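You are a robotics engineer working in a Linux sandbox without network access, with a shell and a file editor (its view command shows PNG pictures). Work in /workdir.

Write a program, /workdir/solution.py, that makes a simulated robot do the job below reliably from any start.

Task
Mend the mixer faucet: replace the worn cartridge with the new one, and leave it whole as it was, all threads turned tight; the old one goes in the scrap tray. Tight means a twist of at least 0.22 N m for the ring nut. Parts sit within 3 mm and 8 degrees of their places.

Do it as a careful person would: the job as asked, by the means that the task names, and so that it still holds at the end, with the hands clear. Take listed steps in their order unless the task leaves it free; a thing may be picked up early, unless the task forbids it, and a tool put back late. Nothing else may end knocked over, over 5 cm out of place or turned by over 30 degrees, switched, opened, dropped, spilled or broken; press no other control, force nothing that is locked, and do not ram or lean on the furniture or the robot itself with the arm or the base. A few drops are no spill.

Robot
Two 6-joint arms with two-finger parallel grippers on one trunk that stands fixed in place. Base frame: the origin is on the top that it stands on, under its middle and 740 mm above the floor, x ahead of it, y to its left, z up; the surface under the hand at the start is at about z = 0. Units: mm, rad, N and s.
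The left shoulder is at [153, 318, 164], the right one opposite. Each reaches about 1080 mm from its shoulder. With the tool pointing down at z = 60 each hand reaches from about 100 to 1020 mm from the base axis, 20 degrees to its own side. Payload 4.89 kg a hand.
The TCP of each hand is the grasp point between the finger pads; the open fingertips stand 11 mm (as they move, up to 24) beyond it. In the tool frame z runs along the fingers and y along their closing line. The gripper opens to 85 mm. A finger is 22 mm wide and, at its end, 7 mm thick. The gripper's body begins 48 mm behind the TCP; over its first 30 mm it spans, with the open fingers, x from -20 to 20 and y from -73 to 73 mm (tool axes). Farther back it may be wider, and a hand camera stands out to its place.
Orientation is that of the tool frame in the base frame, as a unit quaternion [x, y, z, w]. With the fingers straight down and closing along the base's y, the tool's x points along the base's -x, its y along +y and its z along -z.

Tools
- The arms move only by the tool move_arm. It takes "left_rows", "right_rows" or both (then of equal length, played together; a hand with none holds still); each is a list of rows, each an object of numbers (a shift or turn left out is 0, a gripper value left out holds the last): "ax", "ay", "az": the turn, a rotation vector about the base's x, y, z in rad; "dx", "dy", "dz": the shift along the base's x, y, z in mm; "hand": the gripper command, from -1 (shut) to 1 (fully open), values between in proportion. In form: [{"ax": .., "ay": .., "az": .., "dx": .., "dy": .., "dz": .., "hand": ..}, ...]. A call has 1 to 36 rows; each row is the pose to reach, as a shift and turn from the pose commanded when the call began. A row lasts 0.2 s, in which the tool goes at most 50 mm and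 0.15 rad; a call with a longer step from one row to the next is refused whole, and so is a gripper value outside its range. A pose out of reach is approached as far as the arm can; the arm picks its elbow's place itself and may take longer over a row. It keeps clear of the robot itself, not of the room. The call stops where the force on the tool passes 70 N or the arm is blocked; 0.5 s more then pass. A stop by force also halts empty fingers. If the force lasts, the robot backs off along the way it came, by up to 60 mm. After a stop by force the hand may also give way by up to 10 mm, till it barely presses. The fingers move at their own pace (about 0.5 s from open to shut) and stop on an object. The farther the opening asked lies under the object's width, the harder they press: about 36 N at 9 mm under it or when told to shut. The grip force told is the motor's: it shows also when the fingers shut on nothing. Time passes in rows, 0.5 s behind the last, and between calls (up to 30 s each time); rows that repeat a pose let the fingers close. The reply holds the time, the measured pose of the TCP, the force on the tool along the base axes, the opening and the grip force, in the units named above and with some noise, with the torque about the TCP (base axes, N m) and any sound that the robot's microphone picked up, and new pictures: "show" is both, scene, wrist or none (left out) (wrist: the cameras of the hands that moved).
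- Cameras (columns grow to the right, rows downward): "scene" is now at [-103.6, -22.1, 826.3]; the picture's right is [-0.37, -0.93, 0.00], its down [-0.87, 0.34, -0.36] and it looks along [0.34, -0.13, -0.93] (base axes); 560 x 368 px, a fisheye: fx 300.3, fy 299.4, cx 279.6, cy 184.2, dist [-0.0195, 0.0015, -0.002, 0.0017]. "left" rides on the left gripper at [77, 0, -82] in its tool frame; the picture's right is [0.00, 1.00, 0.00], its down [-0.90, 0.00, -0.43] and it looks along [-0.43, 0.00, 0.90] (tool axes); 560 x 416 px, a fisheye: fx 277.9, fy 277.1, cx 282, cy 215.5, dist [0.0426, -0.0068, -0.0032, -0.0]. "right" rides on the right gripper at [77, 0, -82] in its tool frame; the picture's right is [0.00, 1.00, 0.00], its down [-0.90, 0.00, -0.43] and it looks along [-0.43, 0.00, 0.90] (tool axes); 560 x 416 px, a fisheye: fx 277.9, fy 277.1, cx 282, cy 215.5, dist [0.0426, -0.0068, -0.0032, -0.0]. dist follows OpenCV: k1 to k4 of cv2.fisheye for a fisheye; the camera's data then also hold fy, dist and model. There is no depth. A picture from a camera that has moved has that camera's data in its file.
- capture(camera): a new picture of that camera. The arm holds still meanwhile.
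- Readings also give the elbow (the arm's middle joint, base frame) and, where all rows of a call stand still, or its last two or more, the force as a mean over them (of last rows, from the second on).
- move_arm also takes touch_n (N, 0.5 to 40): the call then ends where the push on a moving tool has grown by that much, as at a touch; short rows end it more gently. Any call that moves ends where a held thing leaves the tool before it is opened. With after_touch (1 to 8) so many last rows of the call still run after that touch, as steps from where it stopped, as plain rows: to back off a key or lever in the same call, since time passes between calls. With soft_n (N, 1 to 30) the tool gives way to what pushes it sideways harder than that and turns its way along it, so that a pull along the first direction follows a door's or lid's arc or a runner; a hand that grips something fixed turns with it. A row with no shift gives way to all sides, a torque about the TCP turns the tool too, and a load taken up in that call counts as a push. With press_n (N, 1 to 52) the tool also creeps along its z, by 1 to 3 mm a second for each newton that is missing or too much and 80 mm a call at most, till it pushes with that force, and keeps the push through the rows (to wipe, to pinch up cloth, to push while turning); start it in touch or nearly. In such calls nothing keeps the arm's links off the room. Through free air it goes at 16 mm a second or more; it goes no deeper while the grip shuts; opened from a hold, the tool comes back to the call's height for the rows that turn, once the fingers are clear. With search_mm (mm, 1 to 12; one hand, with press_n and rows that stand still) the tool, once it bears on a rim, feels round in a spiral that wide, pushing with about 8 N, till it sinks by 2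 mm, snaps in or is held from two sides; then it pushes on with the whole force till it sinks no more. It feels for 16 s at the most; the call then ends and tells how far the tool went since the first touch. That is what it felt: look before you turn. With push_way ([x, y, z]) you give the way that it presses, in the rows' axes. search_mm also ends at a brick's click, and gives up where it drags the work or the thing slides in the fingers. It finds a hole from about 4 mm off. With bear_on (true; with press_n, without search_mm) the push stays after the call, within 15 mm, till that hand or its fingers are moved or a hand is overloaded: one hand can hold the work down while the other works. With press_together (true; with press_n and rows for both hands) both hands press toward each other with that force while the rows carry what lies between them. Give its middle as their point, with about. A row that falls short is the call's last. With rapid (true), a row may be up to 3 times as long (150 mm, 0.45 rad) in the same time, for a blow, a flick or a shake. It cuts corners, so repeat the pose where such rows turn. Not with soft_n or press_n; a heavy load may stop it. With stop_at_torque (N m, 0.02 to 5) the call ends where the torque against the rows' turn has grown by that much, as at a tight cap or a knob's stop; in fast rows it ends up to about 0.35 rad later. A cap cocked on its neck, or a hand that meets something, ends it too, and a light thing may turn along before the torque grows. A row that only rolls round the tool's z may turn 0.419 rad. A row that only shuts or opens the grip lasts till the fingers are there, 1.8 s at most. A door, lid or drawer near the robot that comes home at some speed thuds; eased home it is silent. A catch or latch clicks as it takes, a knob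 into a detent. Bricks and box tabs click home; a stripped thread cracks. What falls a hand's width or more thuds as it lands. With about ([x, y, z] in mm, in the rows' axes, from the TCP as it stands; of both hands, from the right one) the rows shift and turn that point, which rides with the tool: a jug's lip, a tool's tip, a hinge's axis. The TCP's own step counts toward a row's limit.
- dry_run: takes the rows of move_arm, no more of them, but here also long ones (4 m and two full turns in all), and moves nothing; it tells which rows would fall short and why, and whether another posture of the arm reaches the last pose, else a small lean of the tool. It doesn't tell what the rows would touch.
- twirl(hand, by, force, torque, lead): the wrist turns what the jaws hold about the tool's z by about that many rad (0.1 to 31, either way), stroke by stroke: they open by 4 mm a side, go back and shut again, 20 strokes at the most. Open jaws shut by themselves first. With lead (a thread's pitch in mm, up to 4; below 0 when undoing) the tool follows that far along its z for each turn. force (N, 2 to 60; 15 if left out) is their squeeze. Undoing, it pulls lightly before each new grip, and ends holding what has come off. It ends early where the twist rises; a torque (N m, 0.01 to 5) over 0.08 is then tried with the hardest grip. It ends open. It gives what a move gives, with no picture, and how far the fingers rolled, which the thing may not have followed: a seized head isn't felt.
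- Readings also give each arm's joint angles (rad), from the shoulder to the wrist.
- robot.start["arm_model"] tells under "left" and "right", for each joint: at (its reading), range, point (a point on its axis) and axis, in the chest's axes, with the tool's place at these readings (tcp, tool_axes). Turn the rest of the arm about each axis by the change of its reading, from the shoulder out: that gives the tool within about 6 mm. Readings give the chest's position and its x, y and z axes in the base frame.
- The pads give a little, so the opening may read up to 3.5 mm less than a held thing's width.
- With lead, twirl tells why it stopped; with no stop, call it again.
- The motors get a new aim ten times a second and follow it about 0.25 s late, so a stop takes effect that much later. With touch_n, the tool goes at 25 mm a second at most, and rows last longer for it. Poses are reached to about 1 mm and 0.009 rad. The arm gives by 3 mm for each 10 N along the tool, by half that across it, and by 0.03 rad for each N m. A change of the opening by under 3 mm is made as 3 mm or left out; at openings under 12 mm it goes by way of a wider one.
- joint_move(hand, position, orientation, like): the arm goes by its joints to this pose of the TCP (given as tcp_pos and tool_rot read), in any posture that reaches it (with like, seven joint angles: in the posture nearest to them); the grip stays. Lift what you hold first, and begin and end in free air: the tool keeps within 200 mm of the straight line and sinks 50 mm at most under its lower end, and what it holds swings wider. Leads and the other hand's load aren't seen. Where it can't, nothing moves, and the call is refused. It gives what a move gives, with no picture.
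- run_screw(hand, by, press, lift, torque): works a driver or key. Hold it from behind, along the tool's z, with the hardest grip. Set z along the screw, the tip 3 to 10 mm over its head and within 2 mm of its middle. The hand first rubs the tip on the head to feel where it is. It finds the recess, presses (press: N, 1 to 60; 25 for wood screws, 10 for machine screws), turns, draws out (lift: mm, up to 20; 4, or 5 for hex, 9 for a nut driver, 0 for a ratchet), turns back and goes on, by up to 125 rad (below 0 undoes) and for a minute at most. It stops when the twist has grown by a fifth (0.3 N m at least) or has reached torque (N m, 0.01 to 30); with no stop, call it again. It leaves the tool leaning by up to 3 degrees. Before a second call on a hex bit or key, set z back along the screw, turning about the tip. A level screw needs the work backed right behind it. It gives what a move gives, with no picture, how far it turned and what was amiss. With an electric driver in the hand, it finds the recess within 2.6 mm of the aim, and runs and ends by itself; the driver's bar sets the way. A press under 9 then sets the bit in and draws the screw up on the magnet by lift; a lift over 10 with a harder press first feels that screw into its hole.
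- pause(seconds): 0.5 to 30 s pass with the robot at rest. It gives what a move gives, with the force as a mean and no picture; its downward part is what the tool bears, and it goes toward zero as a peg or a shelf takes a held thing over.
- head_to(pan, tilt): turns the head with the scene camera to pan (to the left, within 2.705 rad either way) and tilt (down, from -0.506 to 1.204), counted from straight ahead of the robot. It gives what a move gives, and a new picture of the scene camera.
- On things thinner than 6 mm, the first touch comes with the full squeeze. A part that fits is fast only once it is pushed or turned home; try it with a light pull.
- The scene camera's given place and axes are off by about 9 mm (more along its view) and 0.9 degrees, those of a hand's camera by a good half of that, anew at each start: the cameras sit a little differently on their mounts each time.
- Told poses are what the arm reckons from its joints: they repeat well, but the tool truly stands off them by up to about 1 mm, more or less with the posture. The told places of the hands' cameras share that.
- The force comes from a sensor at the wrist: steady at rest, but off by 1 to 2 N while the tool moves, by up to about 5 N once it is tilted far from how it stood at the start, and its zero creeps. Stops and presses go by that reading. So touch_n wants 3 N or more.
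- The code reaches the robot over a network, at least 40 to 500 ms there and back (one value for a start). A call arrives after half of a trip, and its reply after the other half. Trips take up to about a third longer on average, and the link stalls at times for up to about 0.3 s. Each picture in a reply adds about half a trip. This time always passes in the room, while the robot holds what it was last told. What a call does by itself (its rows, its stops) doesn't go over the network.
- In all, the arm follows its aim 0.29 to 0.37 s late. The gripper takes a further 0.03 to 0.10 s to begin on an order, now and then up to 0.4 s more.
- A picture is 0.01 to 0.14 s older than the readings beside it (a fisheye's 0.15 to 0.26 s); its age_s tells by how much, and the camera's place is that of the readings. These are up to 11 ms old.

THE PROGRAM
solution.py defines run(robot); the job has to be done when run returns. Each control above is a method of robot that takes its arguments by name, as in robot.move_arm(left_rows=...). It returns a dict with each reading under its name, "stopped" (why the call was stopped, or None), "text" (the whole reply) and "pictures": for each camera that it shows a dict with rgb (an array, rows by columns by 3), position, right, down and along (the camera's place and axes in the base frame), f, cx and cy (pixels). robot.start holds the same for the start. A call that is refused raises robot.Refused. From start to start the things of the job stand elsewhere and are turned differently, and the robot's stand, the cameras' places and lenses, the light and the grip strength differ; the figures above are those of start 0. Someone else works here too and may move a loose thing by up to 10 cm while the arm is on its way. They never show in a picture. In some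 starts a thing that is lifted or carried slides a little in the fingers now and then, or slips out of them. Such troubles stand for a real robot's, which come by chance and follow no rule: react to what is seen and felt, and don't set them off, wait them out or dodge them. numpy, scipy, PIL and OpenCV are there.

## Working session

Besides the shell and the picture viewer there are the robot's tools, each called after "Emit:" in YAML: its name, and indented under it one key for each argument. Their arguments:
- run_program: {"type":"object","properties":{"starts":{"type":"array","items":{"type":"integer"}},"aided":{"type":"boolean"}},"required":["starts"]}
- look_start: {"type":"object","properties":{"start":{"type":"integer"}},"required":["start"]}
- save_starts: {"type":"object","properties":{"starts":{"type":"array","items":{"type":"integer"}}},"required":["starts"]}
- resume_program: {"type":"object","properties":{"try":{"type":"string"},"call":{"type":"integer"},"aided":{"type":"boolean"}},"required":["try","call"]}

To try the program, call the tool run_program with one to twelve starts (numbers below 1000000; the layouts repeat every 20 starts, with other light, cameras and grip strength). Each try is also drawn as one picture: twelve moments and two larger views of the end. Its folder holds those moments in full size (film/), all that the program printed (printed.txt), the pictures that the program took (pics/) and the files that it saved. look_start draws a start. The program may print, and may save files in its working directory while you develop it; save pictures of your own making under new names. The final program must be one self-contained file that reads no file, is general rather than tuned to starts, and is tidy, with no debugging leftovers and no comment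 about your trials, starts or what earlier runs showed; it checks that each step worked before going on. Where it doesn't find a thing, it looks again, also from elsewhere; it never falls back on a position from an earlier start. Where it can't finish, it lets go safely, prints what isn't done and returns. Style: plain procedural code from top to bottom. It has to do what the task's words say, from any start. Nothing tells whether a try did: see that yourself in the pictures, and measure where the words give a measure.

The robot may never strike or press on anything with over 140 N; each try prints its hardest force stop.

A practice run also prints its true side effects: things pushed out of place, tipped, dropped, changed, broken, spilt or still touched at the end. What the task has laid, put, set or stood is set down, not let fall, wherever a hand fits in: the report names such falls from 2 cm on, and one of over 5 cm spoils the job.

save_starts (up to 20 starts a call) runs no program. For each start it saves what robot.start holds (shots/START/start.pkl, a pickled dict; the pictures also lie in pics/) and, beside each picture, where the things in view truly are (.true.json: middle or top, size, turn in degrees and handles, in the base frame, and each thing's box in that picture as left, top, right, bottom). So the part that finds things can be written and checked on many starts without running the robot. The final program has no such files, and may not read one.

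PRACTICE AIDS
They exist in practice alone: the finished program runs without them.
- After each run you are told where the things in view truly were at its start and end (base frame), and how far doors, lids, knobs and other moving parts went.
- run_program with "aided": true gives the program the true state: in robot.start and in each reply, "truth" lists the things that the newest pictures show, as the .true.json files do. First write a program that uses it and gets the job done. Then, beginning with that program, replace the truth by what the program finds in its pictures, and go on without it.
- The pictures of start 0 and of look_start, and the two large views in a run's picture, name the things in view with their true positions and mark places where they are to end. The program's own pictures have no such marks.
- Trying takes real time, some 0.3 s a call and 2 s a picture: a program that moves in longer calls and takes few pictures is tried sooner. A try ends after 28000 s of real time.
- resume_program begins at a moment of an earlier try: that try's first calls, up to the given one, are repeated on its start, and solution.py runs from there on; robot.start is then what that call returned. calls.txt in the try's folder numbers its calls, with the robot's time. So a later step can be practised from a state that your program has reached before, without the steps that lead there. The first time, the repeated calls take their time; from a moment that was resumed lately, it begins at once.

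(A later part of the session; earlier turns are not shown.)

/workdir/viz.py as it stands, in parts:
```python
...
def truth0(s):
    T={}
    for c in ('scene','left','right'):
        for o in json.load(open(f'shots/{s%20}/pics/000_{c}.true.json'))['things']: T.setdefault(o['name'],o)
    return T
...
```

View /workdir/tmp/a.png

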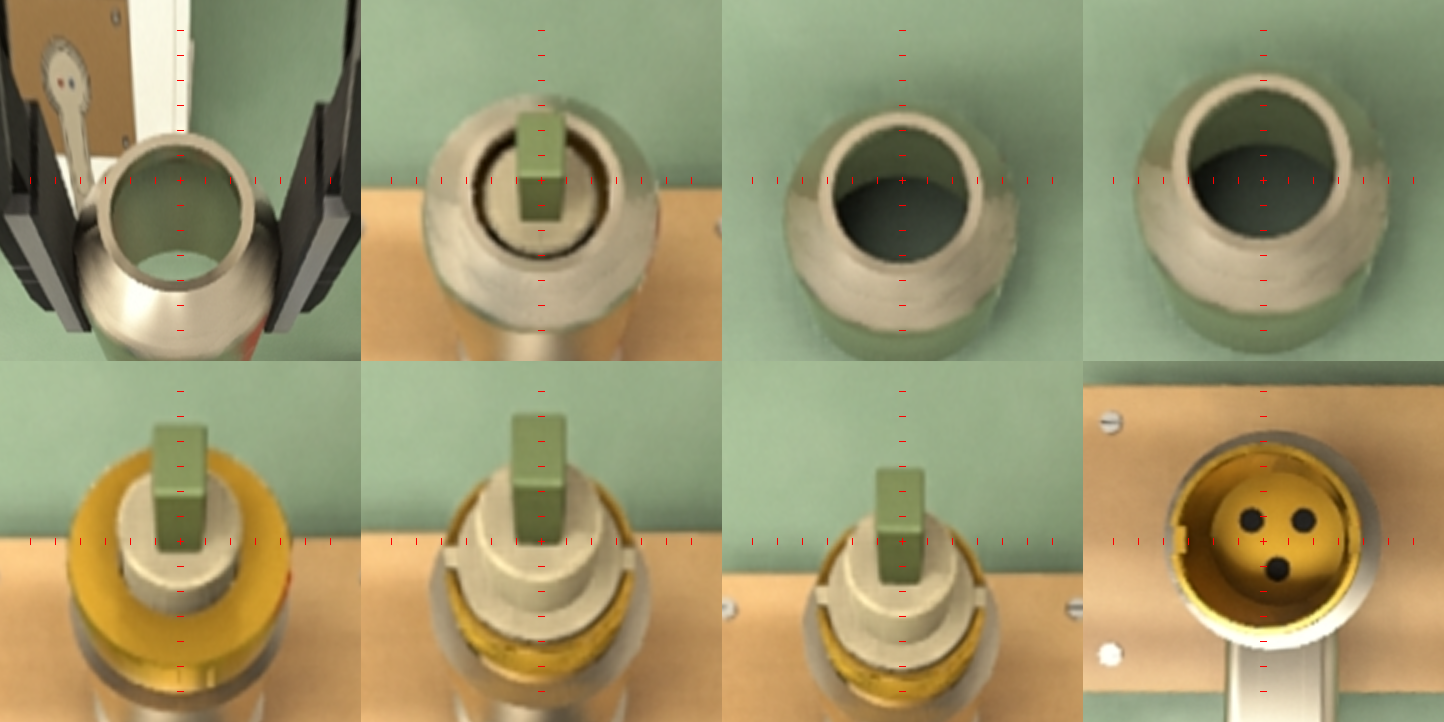

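```bash
cd /workdir && ls && cat src/base.py src/const.py src/vis.py
```

```text
e1.py
e10.py
e11.py
e12.py
e2.py
e3.py
e4.py
e5.py
e6.py
e7.py
e8.py
e9.py
lib.py
mk.sh
mont.py
pics
runs
shots
solution.py
src
start0
t1.py
t2.py
tmp
viz.py
import math

import cv2
import numpy as np
from scipy import ndimage
from scipy.optimize import least_squares
from scipy.spatial.transform import Rotation

DOWN = Rotation.from_quat([0.0, 1.0, 0.0, 0.0])
STATE = {}


def orientation(yaw, tilt):
    return Rotation.from_euler("ZY", [yaw, tilt]) * DOWN


def near_angle(angle, reference, period=2 * math.pi):
    return angle + period * round((reference - angle) / period)


def command(name, **arguments):
    reply = getattr(STATE["robot"], name)(**arguments)
    if "right_tcp_pos" in reply:
        STATE["reply"] = reply
    return reply


def reading(name):
    return np.array(STATE["reply"]["right_" + name], float)


def here():
    """The measured pose of the working hand: x, y, z, yaw, tilt."""
    axes = Rotation.from_quat(reading("tool_rot")).as_matrix()
    joints = reading("joint angles")
    yaw = near_angle(math.atan2(-axes[0, 1], axes[1, 1]), joints[0] - joints[6])
    tilt = math.atan2(-(axes[0, 2] * math.cos(yaw) + axes[1, 2] * math.sin(yaw)), -axes[2, 2])
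    return np.array([*reading("tcp_pos"), yaw, tilt])


def row(shift=(0, 0, 0), turn=(0, 0, 0), opening=None):
    values = dict(zip(("dx", "dy", "dz", "ax", "ay", "az"), map(float, (*shift, *turn))))
    if opening is not None:
        values["hand"] = float(np.clip(opening / 42.5 - 1, -1, 1))
    return values


def between(first, second, step, turn_step):
    change = np.subtract(second, first)
    count = max(1, math.ceil(np.linalg.norm(change[:3]) / step), math.ceil(np.linalg.norm(change[3:]) / turn_step))
    return [first + change * k / count for k in range(1, count + 1)]


def rows_through(poses, opening=None):
    origin, back = reading("tcp_pos"), Rotation.from_quat(reading("tool_rot")).inv()
    rows, last = [], np.zeros(3)
    for pose in poses:
        turn = (orientation(pose[3], pose[4]) * back).as_rotvec()
        other = turn * (1 - 2 * math.pi / max(np.linalg.norm(turn), 1e-9))
        last = min((turn, other), key=lambda v: np.linalg.norm(v - last))
        rows.append(row(pose[:3] - origin, last, opening))
    return rows


def move(*waypoints, opening=None, step=45.0, rest=1, **options):
    poses, last = [], here()
    for point in waypoints:
        poses += between(last, np.array(point, float), step, 0.135)
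        last = poses[-1]
    poses += [last] * rest
    while poses:
        count = 36 if len(poses) <= 36 else 30
        reply = command("move_arm", right_rows=rows_through(poses[:count], opening), **options)
        if reply["stopped"] or "out of reach" in reply["text"]:
            return False
        poses = poses[count:]
    return True


def reachable(*waypoints):
    poses, last = [], here()
    for point in waypoints:
        poses += between(last, np.array(point, float), 400.0, 1.0)
        last = poses[-1]
    reply = command("dry_run", right_rows=rows_through(poses))
    STATE["dry"] = reply["text"]
    return "fall short" not in reply["text"]
BOARD_SIZE = (120.0, 170.0)
BOARD_TOP = 15.0
SCREWS = np.array([[45.0, 70.0, 16.0], [45.0, -70.0, 16.0], [-45.0, -70.0, 16.0], [-45.0, 70.0, 16.0]])
DOT_GAP = 14.0
LEVER_TOP = 166.0
TRAY_SIZE = (100.0, 140.0)


# ---------------------------------------------------------------- pictures

def make_view(picture):
    """A picture with its camera's pose, and its colours as log ratios of red and blue to green."""
    rgb = cv2.GaussianBlur(np.asarray(picture["rgb"], np.float32), (0, 0), 0.6) + 4
    colour = np.dstack([np.log(rgb[..., 0] / rgb[..., 1]), np.log(rgb[..., 2] / rgb[..., 1]), np.log(rgb.mean(2))])
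    axes = np.array([picture["right"], picture["down"], picture["along"]], float).T
    return {"colour": colour, "axes": Rotation.from_matrix(axes), "place": np.array(picture["position"], float),
            "focal": np.array([picture["f"], picture["fy"]]), "centre": np.array([picture["cx"], picture["cy"]]),
            "dist": np.array(picture["dist"], float)}


def camera_pose(view, mount=None):
    mount = STATE["mount"] if mount is None else mount
    return view["place"] + view["axes"].apply(mount[:3]), view["axes"] * Rotation.from_rotvec(mount[3:])


def project(view, points, mount=None):
    place, axes = camera_pose(view, mount)
    local = (np.asarray(points, float) - place) @ axes.as_matrix()
    radius = np.hypot(local[..., 0], local[..., 1]) + 1e-9
    angle = np.arctan2(radius, local[..., 2])
    bent = angle * np.polyval([*view["dist"][::-1], 1.0], np.minimum(angle, 1.3) ** 2)
    return view["centre"] + view["focal"] * local[..., :2] * (bent / radius)[..., None]


def sample(view, points):
    """Red, blue and brightness at these points, each counted from the table's; zero where the picture ends."""
    pixels = project(view, points).astype(np.float32)
    flat = pixels if pixels.ndim == 3 else pixels.reshape(1, -1, 2)
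    values = cv2.remap(view["colour"], flat[..., 0], flat[..., 1], cv2.INTER_LINEAR, borderMode=cv2.BORDER_REPLICATE)
    height, width = view["colour"].shape[:2]
    inside = (pixels > 0).all(-1) & (pixels[..., 0] < width - 1) & (pixels[..., 1] < height - 1)
    values = values.reshape(pixels.shape[:-1] + (3,)) - STATE["table_colour"]
    values[~inside] = (0.0, 0.0, -3.0)
    return values


def grid(centre, half, cell, z):
    steps = np.arange(-half, half + cell / 2, cell)
    x, y = np.meshgrid(centre[0] + steps, centre[1] + steps, indexing="ij")
    return np.dstack([x, y, np.full_like(x, z)])


def turned(points, yaw):
    return np.asarray(points, float) @ Rotation.from_euler("z", yaw).as_matrix().T


def ramp(values, low, high):
    return np.clip((values - low) / (high - low), 0, 1).astype(np.float32)


def likeness(colour, kind):
    """How much each sample looks like a material, from 0 to 1."""
    red, blue, light = colour[..., 0], colour[..., 1], colour[..., 2]
    lit = ramp(light, -1.35, -1.05)
    if kind == "table":
        return lit * ramp(np.hypot(red, blue), 0.16, 0.10) * ramp(light, 0.75, 0.6)
    if kind == "wood":
        return lit * ramp(red - blue, 0.35, 0.5) * ramp(red, 0.8, 0.65) * ramp(blue, -0.6, -0.45)
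    if kind == "tray":
        return lit * ramp(red, 0.5, 0.7) * ramp(blue, -0.3, -0.15)
    if kind == "blue":
        return lit * ramp(blue - red, 0.25, 0.5) * ramp(blue, 0.2, 0.35)
    return lit * ramp(blue, -0.2, -0.4) * ramp(red - blue, 0.35, 0.6)


def table_colour(views):
    """The commonest colour on the top in front of the robot."""
    STATE["table_colour"] = np.zeros(3, np.float32)
    values = np.concatenate([sample(view, grid((320, -100), 240, 6, 0)).reshape(-1, 3) for view in views])
    values = values[values[:, 2] > 3.5]
    counts, red, blue = np.histogram2d(values[:, 0], values[:, 1], 100, [[-1, 1], [-1, 1]])
    i, j = np.unravel_index(ndimage.gaussian_filter(counts, 1).argmax(), counts.shape)
    return np.median(values[np.hypot(values[:, 0] - red[i], values[:, 1] - blue[j]) < 0.08], axis=0)


def best_rectangle(inside, outside, points, size):
    """Score, centre and yaw of the rectangle that `inside` fills and `outside` borders; its short side is along yaw."""
    cell = points[1, 0, 0] - points[0, 0, 0]
    patch = grid((0, 0), cell * math.ceil((math.hypot(*size) / 2 + 25) / cell), cell, 0)
    best = (-1.0, None, None)
    for yaw in np.radians(np.arange(-90, 90, 3)):
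        edge = (np.abs(turned(patch, -yaw)[..., :2]) - np.array(size) / 2).max(-1)
        fill, border = ramp(edge, cell / 2, -cell / 2), ((edge > 0) & (edge < 14)).astype(np.float32)
        score = (cv2.filter2D(inside, -1, fill / fill.sum() - 0.5 * border / border.sum())
                 * cv2.filter2D(outside, -1, border / border.sum()))
        index = np.unravel_index(score.argmax(), score.shape)
        if score[index] > best[0]:
            best = (float(score[index]), points[index][:2], yaw)
    return best


def spots(values, points, radius, count=1):
    """The strongest round spots of this radius in a map, as (contrast, place)."""
    cell = points[1, 0, 0] - points[0, 0, 0]
    core = cv2.GaussianBlur(values, (0, 0), 0.45 * radius / cell)
    reach = round(1.75 * radius / cell)
    ring = np.zeros((2 * reach + 1,) * 2, np.uint8)
    cv2.circle(ring, (reach, reach), reach, 1)
    contrast = core - cv2.dilate(cv2.GaussianBlur(values, (0, 0), 0.25 * radius / cell), ring)
    found = []
    for _ in range(count):
        index = np.unravel_index(contrast.argmax(), contrast.shape)
        strength, place = float(contrast[index]), points[index]
        for _ in range(3):
            distance = np.linalg.norm(points - place, axis=-1)
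            rim = np.median(values[(distance > 1.4 * radius) & (distance < 2 * radius)])
            weight = ramp(values, rim + 0.3 * max(strength, 0.01), rim + 0.7 * max(strength, 0.01))
            weight = weight * (distance < 1.4 * radius) + 1e-9 * (distance < cell)
            place = (points * weight[..., None]).sum((0, 1)) / weight.sum()
        contrast[np.linalg.norm(points - points[index], axis=-1) < 2 * radius] = -9
        found.append((strength, place))
    return found


def find_dots(view, centre, z, reach):
    """The red and the blue dot on the lever's head, or None."""
    points = grid(centre, reach + 16, 0.5, z)
    colour = sample(view, points)
    warmth = np.ascontiguousarray(colour[..., 0] - colour[..., 1])
    pairs = [(min(a, b), red, blue) for a, red in spots(np.ascontiguousarray(colour[..., 0]), points, 3.0, 3)
             for b, blue in spots(-warmth, points, 3.0, 3)
             if min(a, b) > 0.12 and abs(np.linalg.norm(red - blue) - DOT_GAP) < 2.5]
    return max(pairs, key=lambda pair: pair[0])[1:] if pairs else None


def find_board(views):
    points = grid((330, 0), 480, 4, BOARD_TOP)
    colours = [sample(view, points) for view in views]
    wood = np.max([likeness(colour, "wood") for colour in colours], axis=0)
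    table = np.max([likeness(colour, "table") for colour in colours], axis=0)
    score, centre, yaw = best_rectangle(wood * (1 - table), table, points, BOARD_SIZE)
    return (centre, yaw, score) if score > 0.3 else None


def board_marks(view, centre, yaw):
    """Pixels of the board's screws (0 to 3) and of the lever's dots (4, 5), as far as they show."""
    marks = {}
    for k, screw in enumerate(turned(SCREWS, yaw)):
        points = grid(centre + screw[:2], 22, 0.5, screw[2])
        colour = sample(view, points)
        strength, place = spots(np.ascontiguousarray(colour[..., 1] - colour[..., 0]), points, 4.5)[0]
        if strength > 0.15:
            marks[k] = project(view, place)
    dots = find_dots(view, centre, LEVER_TOP, 25)
    if dots is not None:
        marks[4], marks[5] = project(view, dots[0]), project(view, dots[1])
    return marks


def fit_faucet(views, marks, centre, yaw):
    """The camera's error on its mount and the faucet's x, y and yaw, from its marks seen from several sides."""
    def misfit(values):
        dots = [[values[9], values[10] + side * DOT_GAP / 2, LEVER_TOP + values[11]] for side in (1, -1)]
        points = turned([*SCREWS, *dots], values[8]) + [values[6], values[7], 0]
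        errors = [project(view, points[k], values[:6]) - pixel
                  for view, seen in zip(views, marks) for k, pixel in seen.items()]
        return np.concatenate([*errors, values[:3] / 30, values[3:6] / 0.04, values[9:] / 6])
    fit = least_squares(misfit, [0] * 6 + [*centre, yaw, 0, 0, 0], loss="soft_l1", f_scale=0.5, x_scale="jac")
    return fit.x[:6], fit.x[6:9], float(np.median(np.abs(fit.fun[:-9])))


def find_tray(views):
    points = grid((330, -50), 450, 3, 14)
    colours = [sample(view, points) for view in views]
    red = np.max([likeness(colour, "tray") for colour in colours], axis=0)
    score, centre, yaw = best_rectangle(red, 1 - red, points, TRAY_SIZE)
    return np.array([*centre, yaw]) if score > 0.45 else None
```

```bash
cd /workdir && cat viz.py t1.py t2.py solution.py && ls runs && ls runs/013_start0 runs/013_start0/pics && cat shots/0/pics/000_scene.true.json | head -c 3000
```

```text
import json, numpy as np, cv2
def load(f):
    c=json.load(open(f.replace('.png','.json')))
    for k in ('position','right','down','along','dist'): c[k]=np.array(c[k],float)
    c['rgb']=cv2.imread(f)[:,:,::-1].copy(); return c
def project(c,P):
    P=np.asarray(P,float)-c['position']
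    x,y,z=P@c['right'],P@c['down'],P@c['along']
    r=np.hypot(x,y)+1e-9; t=np.arctan2(r,z); k=c['dist']; t2=t*t
    d=t*(1+t2*(k[0]+t2*(k[1]+t2*(k[2]+t2*k[3]))))/r
    return np.stack([c['cx']+c['f']*d*x,c['cy']+c['fy']*d*y],-1)
def plane(c,o,u,v,half,res):
    n=int(2*half/res); g=(np.arange(n)-(n-1)/2)*res
    P=np.array(o,float)+g[None,:,None]*np.array(u,float)+g[:,None,None]*np.array(v,float)
    m=project(c,P).astype(np.float32)
    return cv2.remap(c['rgb'],m[...,0],m[...,1],cv2.INTER_CUBIC)
def top(c,x,y,z,half,res): return plane(c,[x,y,z],[0,-1,0],[-1,0,0],half,res)
def save(f,ims,cols=None):
    cols=cols or len(ims); h=max(i.shape[0] for i in ims); w=max(i.shape[1] for i in ims)
    M=np.zeros((h*((len(ims)+cols-1)//cols),w*cols,3),np.uint8)
    for k,i in enumerate(ims):
        if i.ndim==2: i=np.dstack([i]*3)
        M[(k//cols)*h:(k//cols)*h+i.shape[0],(k%cols)*w:(k%cols)*w+i.shape[1]]=i
    cv2.imwrite(f,M[:,:,::-1])
import glob
def truth0(s):
    T={}
    for c in ('scene','left','right'):
        for o in json.load(open(f'shots/{s%20}/pics/000_{c}.true.json'))['things']: T.setdefault(o['name'],o)
    return T
def pics(run): return [load(f) for f in sorted(glob.glob(f'runs/{run}/pics/*_right.png'))[1:]]
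STARTS=[0,2,3,5,7,9,10,13,15,17,18,19]
exec(open('src/base.py').read()+open('src/const.py').read()+open('src/vis.py').read())
import viz,time,pickle
np.set_printoptions(suppress=True,linewidth=200)
CAL={};ims=[]
for s in viz.STARTS:
    T=viz.truth0(s); P=viz.pics(f'013_start{s}'); V=[make_view(p) for p in P]
    STATE['mount']=np.zeros(6); STATE['table_colour']=table_colour(V[:2])
    c,yaw,sc=find_board(V[:2])
    F=np.array(T['faucet dome']['centre'][:2])
    M=[board_marks(v,c,yaw) for v in V[2:5]]
    mount,f,e=fit_faucet(V[2:5],M,c,yaw)
    STATE['mount']=mount
    M2=[board_marks(v,f[:2],f[2]) for v in V[:5]]
    m2,f2,e2=fit_faucet(V[:5],M2,f[:2],f[2])
    STATE['mount']=m2
    t=find_tray(V[:2])
    print(s,np.round(mount[:3],1),np.round(np.degrees(mount[3:]),2),np.round(f[:2]-F,2),round(math.degrees(f[2]),2),round(e,2),'|',[len(m) for m in M2],np.round(m2[:3],1),np.round(f2[:2]-F,2),round(math.degrees(f2[2]),2),round(e2,2),'tray',np.round(t[:2]-T['scrap']['top'][:2]),round((math.degrees(t[2])-T['scrap']['yaw'])%180-90))
    CAL[s]=(m2,STATE['table_colour'])
    if s in (0,2,7,13,17,19):
        C=T['new cartridge']['centre']
        col=sample(V[5],grid(C,30,0.25,72)[::-1,::-1])
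        ims.append(np.uint8(255*np.dstack([likeness(col,'brass'),likeness(col,'table')*.5,likeness(col,'blue')])))
pickle.dump(CAL,open('tmp/cal13.pkl','wb'))
viz.save('tmp/a.png',ims,6)
exec(open('src/base.py').read()+open('src/const.py').read()+open('src/vis.py').read())
import viz
np.set_printoptions(suppress=True,linewidth=200)
fs=['002_start4/pics/017','002_start4/pics/019','005_start4/pics/146','004_start4/pics/'+sorted(viz.glob.glob('runs/004_start4/pics/*right.png'))[-1].split('/')[-1][:3]]
V=[make_view(viz.load(f'runs/{f}_right.png')) for f in fs]
STATE['mount']=np.zeros(6); STATE['table_colour']=table_colour(V)
c=np.array([370.,130]);M=[board_marks(v,c,0) for v in V]
m,f,e=fit_faucet(V,M,c,0); print(m,f,e); STATE['mount']=m
def top(fn,c,z,half=36,cell=0.2):
    p=viz.load(f'runs/{fn}_right.png'); v=make_view(p); u=project(v,grid(c,half,cell,z)[::-1,::-1]).astype(np.float32)
    print(fn,camera_pose(v)[0].round())
    im=cv2.remap(p['rgb'],u[...,0],u[...,1],cv2.INTER_CUBIC)
    n=im.shape[0]//2
    for r in range(-30,31,5): cv2.line(im,(int(n+r/cell),n-3),(int(n+r/cell),n+3),(255,0,0),1);cv2.line(im,(n-3,int(n+r/cell)),(n+3,int(n+r/cell)),(255,0,0),1)
    return im
viz.save('tmp/a.png',[top('003_start4/pics/054',f[:2],220-122+143-13),top('003_start4/pics/032',f[:2],143),top('003_start4/pics/062',(249,-100),38),top('003_start4/pics/062',(249,-100),26),top('003_start4/pics/066',f[:2],129.3),top('005_start4/pics/112',f[:2],127),top('005_start4/pics/112',f[:2],143),top('005_start4/pics/146',f[:2],125)],4)
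import math

import cv2
import numpy as np
from scipy import ndimage
from scipy.optimize import least_squares
from scipy.spatial.transform import Rotation

DOWN = Rotation.from_quat([0.0, 1.0, 0.0, 0.0])
STATE = {}


def orientation(yaw, tilt):
    return Rotation.from_euler("ZY", [yaw, tilt]) * DOWN


def near_angle(angle, reference, period=2 * math.pi):
    return angle + period * round((reference - angle) / period)


def command(name, **arguments):
    reply = getattr(STATE["robot"], name)(**arguments)
    if "right_tcp_pos" in reply:
        STATE["reply"] = reply
    return reply


def reading(name):
    return np.array(STATE["reply"]["right_" + name], float)


def here():
    """The measured pose of the working hand: x, y, z, yaw, tilt."""
    axes = Rotation.from_quat(reading("tool_rot")).as_matrix()
    joints = reading("joint angles")
    yaw = near_angle(math.atan2(-axes[0, 1], axes[1, 1]), joints[0] - joints[6])
    tilt = math.atan2(-(axes[0, 2] * math.cos(yaw) + axes[1, 2] * math.sin(yaw)), -axes[2, 2])
    return np.array([*reading("tcp_pos"), yaw, tilt])


def row(shift=(0, 0, 0), turn=(0, 0, 0), opening=None):
    values = dict(zip(("dx", "dy", "dz", "ax", "ay", "az"), map(float, (*shift, *turn))))
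    if opening is not None:
        values["hand"] = float(np.clip(opening / 42.5 - 1, -1, 1))
    return values


def between(first, second, step, turn_step):
    change = np.subtract(second, first)
    count = max(1, math.ceil(np.linalg.norm(change[:3]) / step), math.ceil(np.linalg.norm(change[3:]) / turn_step))
    return [first + change * k / count for k in range(1, count + 1)]


def rows_through(poses, opening=None):
    origin, back = reading("tcp_pos"), Rotation.from_quat(reading("tool_rot")).inv()
    rows, last = [], np.zeros(3)
    for pose in poses:
        turn = (orientation(pose[3], pose[4]) * back).as_rotvec()
        other = turn * (1 - 2 * math.pi / max(np.linalg.norm(turn), 1e-9))
        last = min((turn, other), key=lambda v: np.linalg.norm(v - last))
        rows.append(row(pose[:3] - origin, last, opening))
    return rows


def move(*waypoints, opening=None, step=45.0, rest=1, **options):
    poses, last = [], here()
    for point in waypoints:
        poses += between(last, np.array(point, float), step, 0.135)
        last = poses[-1]
    poses += [last] * rest
    while poses:
        count = 36 if len(poses) <= 36 else 30
        reply = command("move_arm", right_rows=rows_through(poses[:count], opening), **options)
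        if reply["stopped"] or "out of reach" in reply["text"]:
            return False
        poses = poses[count:]
    return True


def reachable(*waypoints):
    poses, last = [], here()
    for point in waypoints:
        poses += between(last, np.array(point, float), 400.0, 1.0)
        last = poses[-1]
    reply = command("dry_run", right_rows=rows_through(poses))
    STATE["dry"] = reply["text"]
    return "fall short" not in reply["text"]
def run(robot):
    STATE.update(robot=robot, reply=robot.start)
    T={o['name']:o for o in robot.start['truth']}
    X,Y,_=T['faucet dome']['centre']; cx,cy,_=T['new cartridge']['centre']
    p=np.array(robot.start['left_tcp_pos']); d=np.array([450,600,450])-p
    n=int(np.linalg.norm(d)/45)+1
    command('move_arm',left_rows=[row(d*k/n) for k in range(1,n+1)])
    def snap(tag):
        r=command('capture',camera='right'); print(tag,np.round(here(),2), [k for k in r if k.startswith('right')][:2])
    for p in ([240,-170,420,0,0],[240,130,420,0,0]):
        print(move(p,rest=2,opening=85)); snap('survey')
    for yaw,off in ((0,0),(math.pi/2,50),(math.pi,0)):
        print(move([X+off*math.cos(yaw),Y+off*math.sin(yaw),240,yaw,0],rest=2)); snap('cal')
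    for yaw in (0,-0.8,0.8,-1.57,1.57,2.3,3.14):
        p=[cx+77*math.cos(yaw),cy+77*math.sin(yaw),215,yaw,0]
        if reachable(p):
            print(move(p,rest=2)); snap('cart'); break
        print(yaw,STATE['dry'])
    if cy<-250 or cx<60:
        for tilt in (-0.35,0.35,-0.6,0.6,-0.85,0.85):
            out=''
            for yaw in range(-120,241,30):
                y=math.radians(yaw)
                if reachable([330,-60,260,y,tilt],[cx,cy,220,y,tilt],[cx,cy,58,y,tilt]): out+=' %d'%yaw
            print('tilt',tilt,out)
002_start4
003_start4
004_start4
005_start4
006_start4
007_start4
008_start4
009_start4
010_start4
011_start4
012_start4
013_start0
013_start10
013_start13
013_start15
013_start17
013_start18
013_start19
013_start2
013_start3
013_start5
013_start7
013_start9
runs/013_start0:
calls.txt
film
film.png
pics
printed.txt
solution.py

runs/013_start0/pics:
000_left.json
000_left.png
000_right.json
000_right.png
000_scene.json
000_scene.png
003_right.json
003_right.png
006_right.json
006_right.png
008_right.json
008_right.png
011_right.json
011_right.png
013_right.json
013_right.png
017_right.json
017_right.png
{"time_s": 0.0, "things": [{"name": "new cartridge", "centre": [98.0, 8.0, 36.0], "size": [40.0, 35.0, 72.0], "yaw": -36.0, "tilt": 0, "foot_top_z": [0.0, 72.0], "box": [231, 217, 243, 229]}, {"name": "faucet lever", "centre": [232.0, 180.0, 156.0], "size": [46.0, 121.0, 25.0], "yaw": -90.0, "tilt": 3, "foot_top_z": [141.0, 172.0], "box": [139, 163, 159, 208]}, {"name": "faucet dome", "centre": [270.0, 180.0, 124.0], "size": [54.0, 54.0, 38.0], "yaw": -90.0, "tilt": 0, "foot_top_z": [105.0, 143.0], "box": [143, 168, 164, 189]}, {"name": "scrap", "top": [300.0, -20.0, 4.0], "size": [134.0, 94.0], "yaw": -90.0}, {"name": "scrap tray", "centre":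 [300.0, -20.0, 11.0], "size": [140.0, 100.0, 22.0], "yaw": -90.0, "tilt": 0, "foot_top_z": [0.0, 22.0], "box": [200, 141, 252, 183]}, {"name": "leaflet", "centre": [556.0, 459.0, 133.0], "size": [420.0, 193.0, 265.0], "yaw": -99.0, "tilt": 0, "foot_top_z": [0.0, 265.0], "box": [2, 69, 142, 179]}]}
```

```bash
cd /workdir && cat lib.py | head -120; python3 - <<'E'
import viz,numpy as np
for s in range(20):
    T=viz.truth0(s)
    def g(n,k='centre'):
        return T[n][k] if n in T else None
    print(s,'F',g('faucet dome'),'C',g('new cartridge'),g('new cartridge','yaw'),'T',g('scrap tray'),g('scrap tray','yaw'),'L',g('leaflet'),g('leaflet','yaw'),[n for n in T if n not in('faucet dome','new cartridge','scrap tray','leaflet','scrap','faucet lever')])
E
```

```text
import numpy as np, math, json, pickle
from scipy.spatial.transform import Rotation as Rot
DOWN = Rot.from_quat([0, 1, 0, 0])
S = {}
def init(robot):
    S['robot'] = robot; S['last'] = robot.start
    for h in ('left', 'right'):
        S[h] = [np.array(robot.start[h + '_tcp_pos'], float), Rot.from_quat(robot.start[h + '_tool_rot'])]
def ori(yaw=0, pitch=0, roll=0):
    return Rot.from_euler('z', yaw, degrees=True) * Rot.from_euler('y', pitch, degrees=True) * Rot.from_euler('x', roll, degrees=True) * DOWN
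def brief(r, h, tag=''):
    print(tag, 't=%.1f' % r['time'], h, r[h + '_tcp_pos'], 'yaw %.1f' % yaw_of(Rot.from_quat(r[h+'_tool_rot'])), 'F', r[h + '_contact_force'], 'T', r[h + '_torque'], 'op', r[h + '_opening'], 'gf', r[h + '_grasp_force'], 'STOP' if r['stopped'] else '', [e[:150] for e in extra(r)] or '')
def yaw_of(R):
    x = R.apply([-1, 0, 0]); return math.degrees(math.atan2(x[1], x[0]))
def extra(r):
    return [l for l in r['text'].split('\n') if not l.startswith(('time', 'left_', 'right_', 'chest', 'head pan', 'left joints allow', 'right joints allow'))]
def go(h, p=None, R=None, grip=None, step=45, hold=1, tag='', **kw):
    robot = S['robot']
    r = S['last']
    p0 = np.array(r[h + '_tcp_pos'], float); R0 = Rot.from_quat(r[h + '_tool_rot'])
    if not r['stopped']: p0, R0 = S[h]
    p = p0 if p is None else np.array(p, float); R = R0 if R is None else R
    d = p - p0; w = (R * R0.inv()).as_rotvec()
    n = max(1, int(math.ceil(np.linalg.norm(d) / step)), int(math.ceil(np.linalg.norm(w) / 0.14)))
    rows = []
    for i in list(range(1, n + 1)) + [n] * hold:
        a = i / n
        row = dict(dx=d[0] * a, dy=d[1] * a, dz=d[2] * a, ax=w[0] * a, ay=w[1] * a, az=w[2] * a)
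        if grip is not None: row['hand'] = grip
        rows.append({k: float(v) for k, v in row.items()})
    r = robot.move_arm(**{h + '_rows': rows[:36]}, **kw)
    S['last'] = r; S[h] = [p, R]
    if r['stopped'] or 'press_n' in kw or 'soft_n' in kw: S[h] = [np.array(r[h + '_tcp_pos'], float), Rot.from_quat(r[h + '_tool_rot'])]
    brief(r, h, tag)
    return r
def call(h, name, tag='', **kw):
    r = getattr(S['robot'], name)(**kw); S['last'] = r
    S[h] = [np.array(r[h + '_tcp_pos'], float), Rot.from_quat(r[h + '_tool_rot'])]
    brief(r, h, tag or name); return r
def cam_at(h, target, dist, yaw, pitch, **kw):
    R = ori(yaw, pitch)
    along = R.apply([-0.43, 0, 0.903])
    c = np.array(target, float) - along * dist
    return go(h, c - R.apply([77, 0, -82]), R, **kw)
def snap(h):
    return S['robot'].capture(camera=h)
def gcmd(mm): return float(np.clip(mm / 42.5 - 1, -1, 1))
def truth(r, names=None):
    for o in r.get('truth', []):
        if names is None or any(n in o['name'] for n in names):
            print('   TRUE', {k: v for k, v in o.items() if k != 'box'})
def roll(h, ang, dz=0, step=0.4, tag='roll', **kw):
    n = max(1, int(math.ceil(abs(ang) / step)))
    rows = [dict(az=ang * i / n, dz=dz * i / n) for i in range(1, n + 1)]
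    r = S['robot'].move_arm(**{h + '_rows': rows}, **kw); S['last'] = r
    p, R = S[h]
    S[h] = [p + [0, 0, dz], Rot.from_rotvec([0, 0, ang]) * R]
    if r['stopped'] or 'press_n' in kw: S[h] = [np.array(r[h + '_tcp_pos'], float), Rot.from_quat(r[h + '_tool_rot'])]
    brief(r, h, tag); return r
def tr(h, name):
    r = snap(h)
    for o in r['truth']:
        if name in o['name']: print('     TRUE', o['name'], o['centre'], o['yaw'], o['tilt'], 'rel', np.round(np.array(o['centre']) - S['last'][h + '_tcp_pos'], 1)); return o
0 F [270.0, 180.0, 124.0] C [98.0, 8.0, 36.0] -36.0 T [300.0, -20.0, 11.0] -90.0 L [556.0, 459.0, 133.0] -99.0 []
1 F [370.0, 130.0, 124.0] C [95.0, -2.0, 36.0] -102.0 T [400.0, -70.0, 11.0] -90.0 L [662.0, 187.0, 133.0] -97.0 []
2 F [270.0, 80.0, 124.0] C [84.0, -15.0, 36.0] 176.0 T [300.0, -120.0, 11.0] -90.0 L [487.0, 216.0, 133.0] -70.0 []
3 F [370.0, 80.0, 124.0] C [107.0, -103.0, 36.0] 100.0 T None None L [656.0, 310.0, 133.0] -86.0 []
4 F [370.0, 130.0, 124.0] C [194.0, 24.0, 36.0] -19.0 T [400.0, -70.0, 11.0] -90.0 L [677.0, 332.0, 133.0] -93.0 []
5 F [370.0, 30.0, 124.0] C [300.0, -124.0, 36.0] 176.0 T [400.0, -170.0, 11.0] -90.0 L [604.0, 166.0, 133.0] -79.0 []
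6 F [370.0, 80.0, 124.0] C [130.0, -90.0, 36.0] 171.0 T [370.0, -124.0, 11.0] -102.0 L [581.0, 314.0, 133.0] -95.0 []
7 F [270.0, 80.0, 124.0] C [87.0, -36.0, 36.0] -24.0 T [278.0, -90.0, 11.0] 45.0 L [537.0, 353.0, 133.0] -97.0 []
8 F [270.0, 130.0, 124.0] C [120.0, -95.0, 36.0] -176.0 T [300.0, -70.0, 11.0] -90.0 L [549.0, 424.0, 133.0] -99.0 []
9 F [370.0, 80.0, 124.0] C [261.0, -1.0, 36.0] 153.0 T [331.0, -161.0, 11.0] 64.0 L [602.0, 161.0, 133.0] -89.0 []
10 F [320.0, 180.0, 124.0] C [254.0, -77.0, 36.0] 133.0 T [228.0, 28.0, 11.0] -179.0 L [543.0, 437.0, 133.0] -71.0 []
11 F [370.0, 30.0, 124.0] C [212.0, -105.0, 36.0] -63.0 T [400.0, -170.0, 11.0] -90.0 L [638.0, 85.0, 133.0] -96.0 []
12 F [370.0, 130.0, 124.0] C [100.0, 45.0, 36.0] 20.0 T [400.0, -70.0, 11.0] -90.0 L [610.0, 324.0, 133.0] -95.0 []
13 F [220.0, 30.0, 124.0] C [101.0, 96.0, 36.0] -119.0 T None None L [422.0, 207.0, 133.0] -94.0 []
14 F [320.0, 180.0, 124.0] C [119.0, 11.0, 36.0] -53.0 T [314.0, -26.0, 11.0] 13.0 L [597.0, 272.0, 133.0] -102.0 []
15 F [370.0, 30.0, 124.0] C [262.0, -183.0, 36.0] -95.0 T None None L [664.0, 213.0, 133.0] -82.0 []
16 F [370.0, 80.0, 124.0] C [131.0, -45.0, 36.0] -73.0 T [400.0, -120.0, 11.0] -90.0 L [646.0, 293.0, 133.0] -103.0 []
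17 F [220.0, 180.0, 124.0] C [54.0, 127.0, 36.0] -110.0 T None None L [461.0, 480.0, 133.0] -99.0 []
18 F [320.0, -20.0, 124.0] C [154.0, -267.0, 36.0] -119.0 T None None L [571.0, 81.0, 133.0] -75.0 []
19 F [270.0, 80.0, 124.0] C [64.0, -89.0, 36.0] -57.0 T [300.0, -120.0, 11.0] -90.0 L [534.0, 354.0, 133.0] -82.0 []
```

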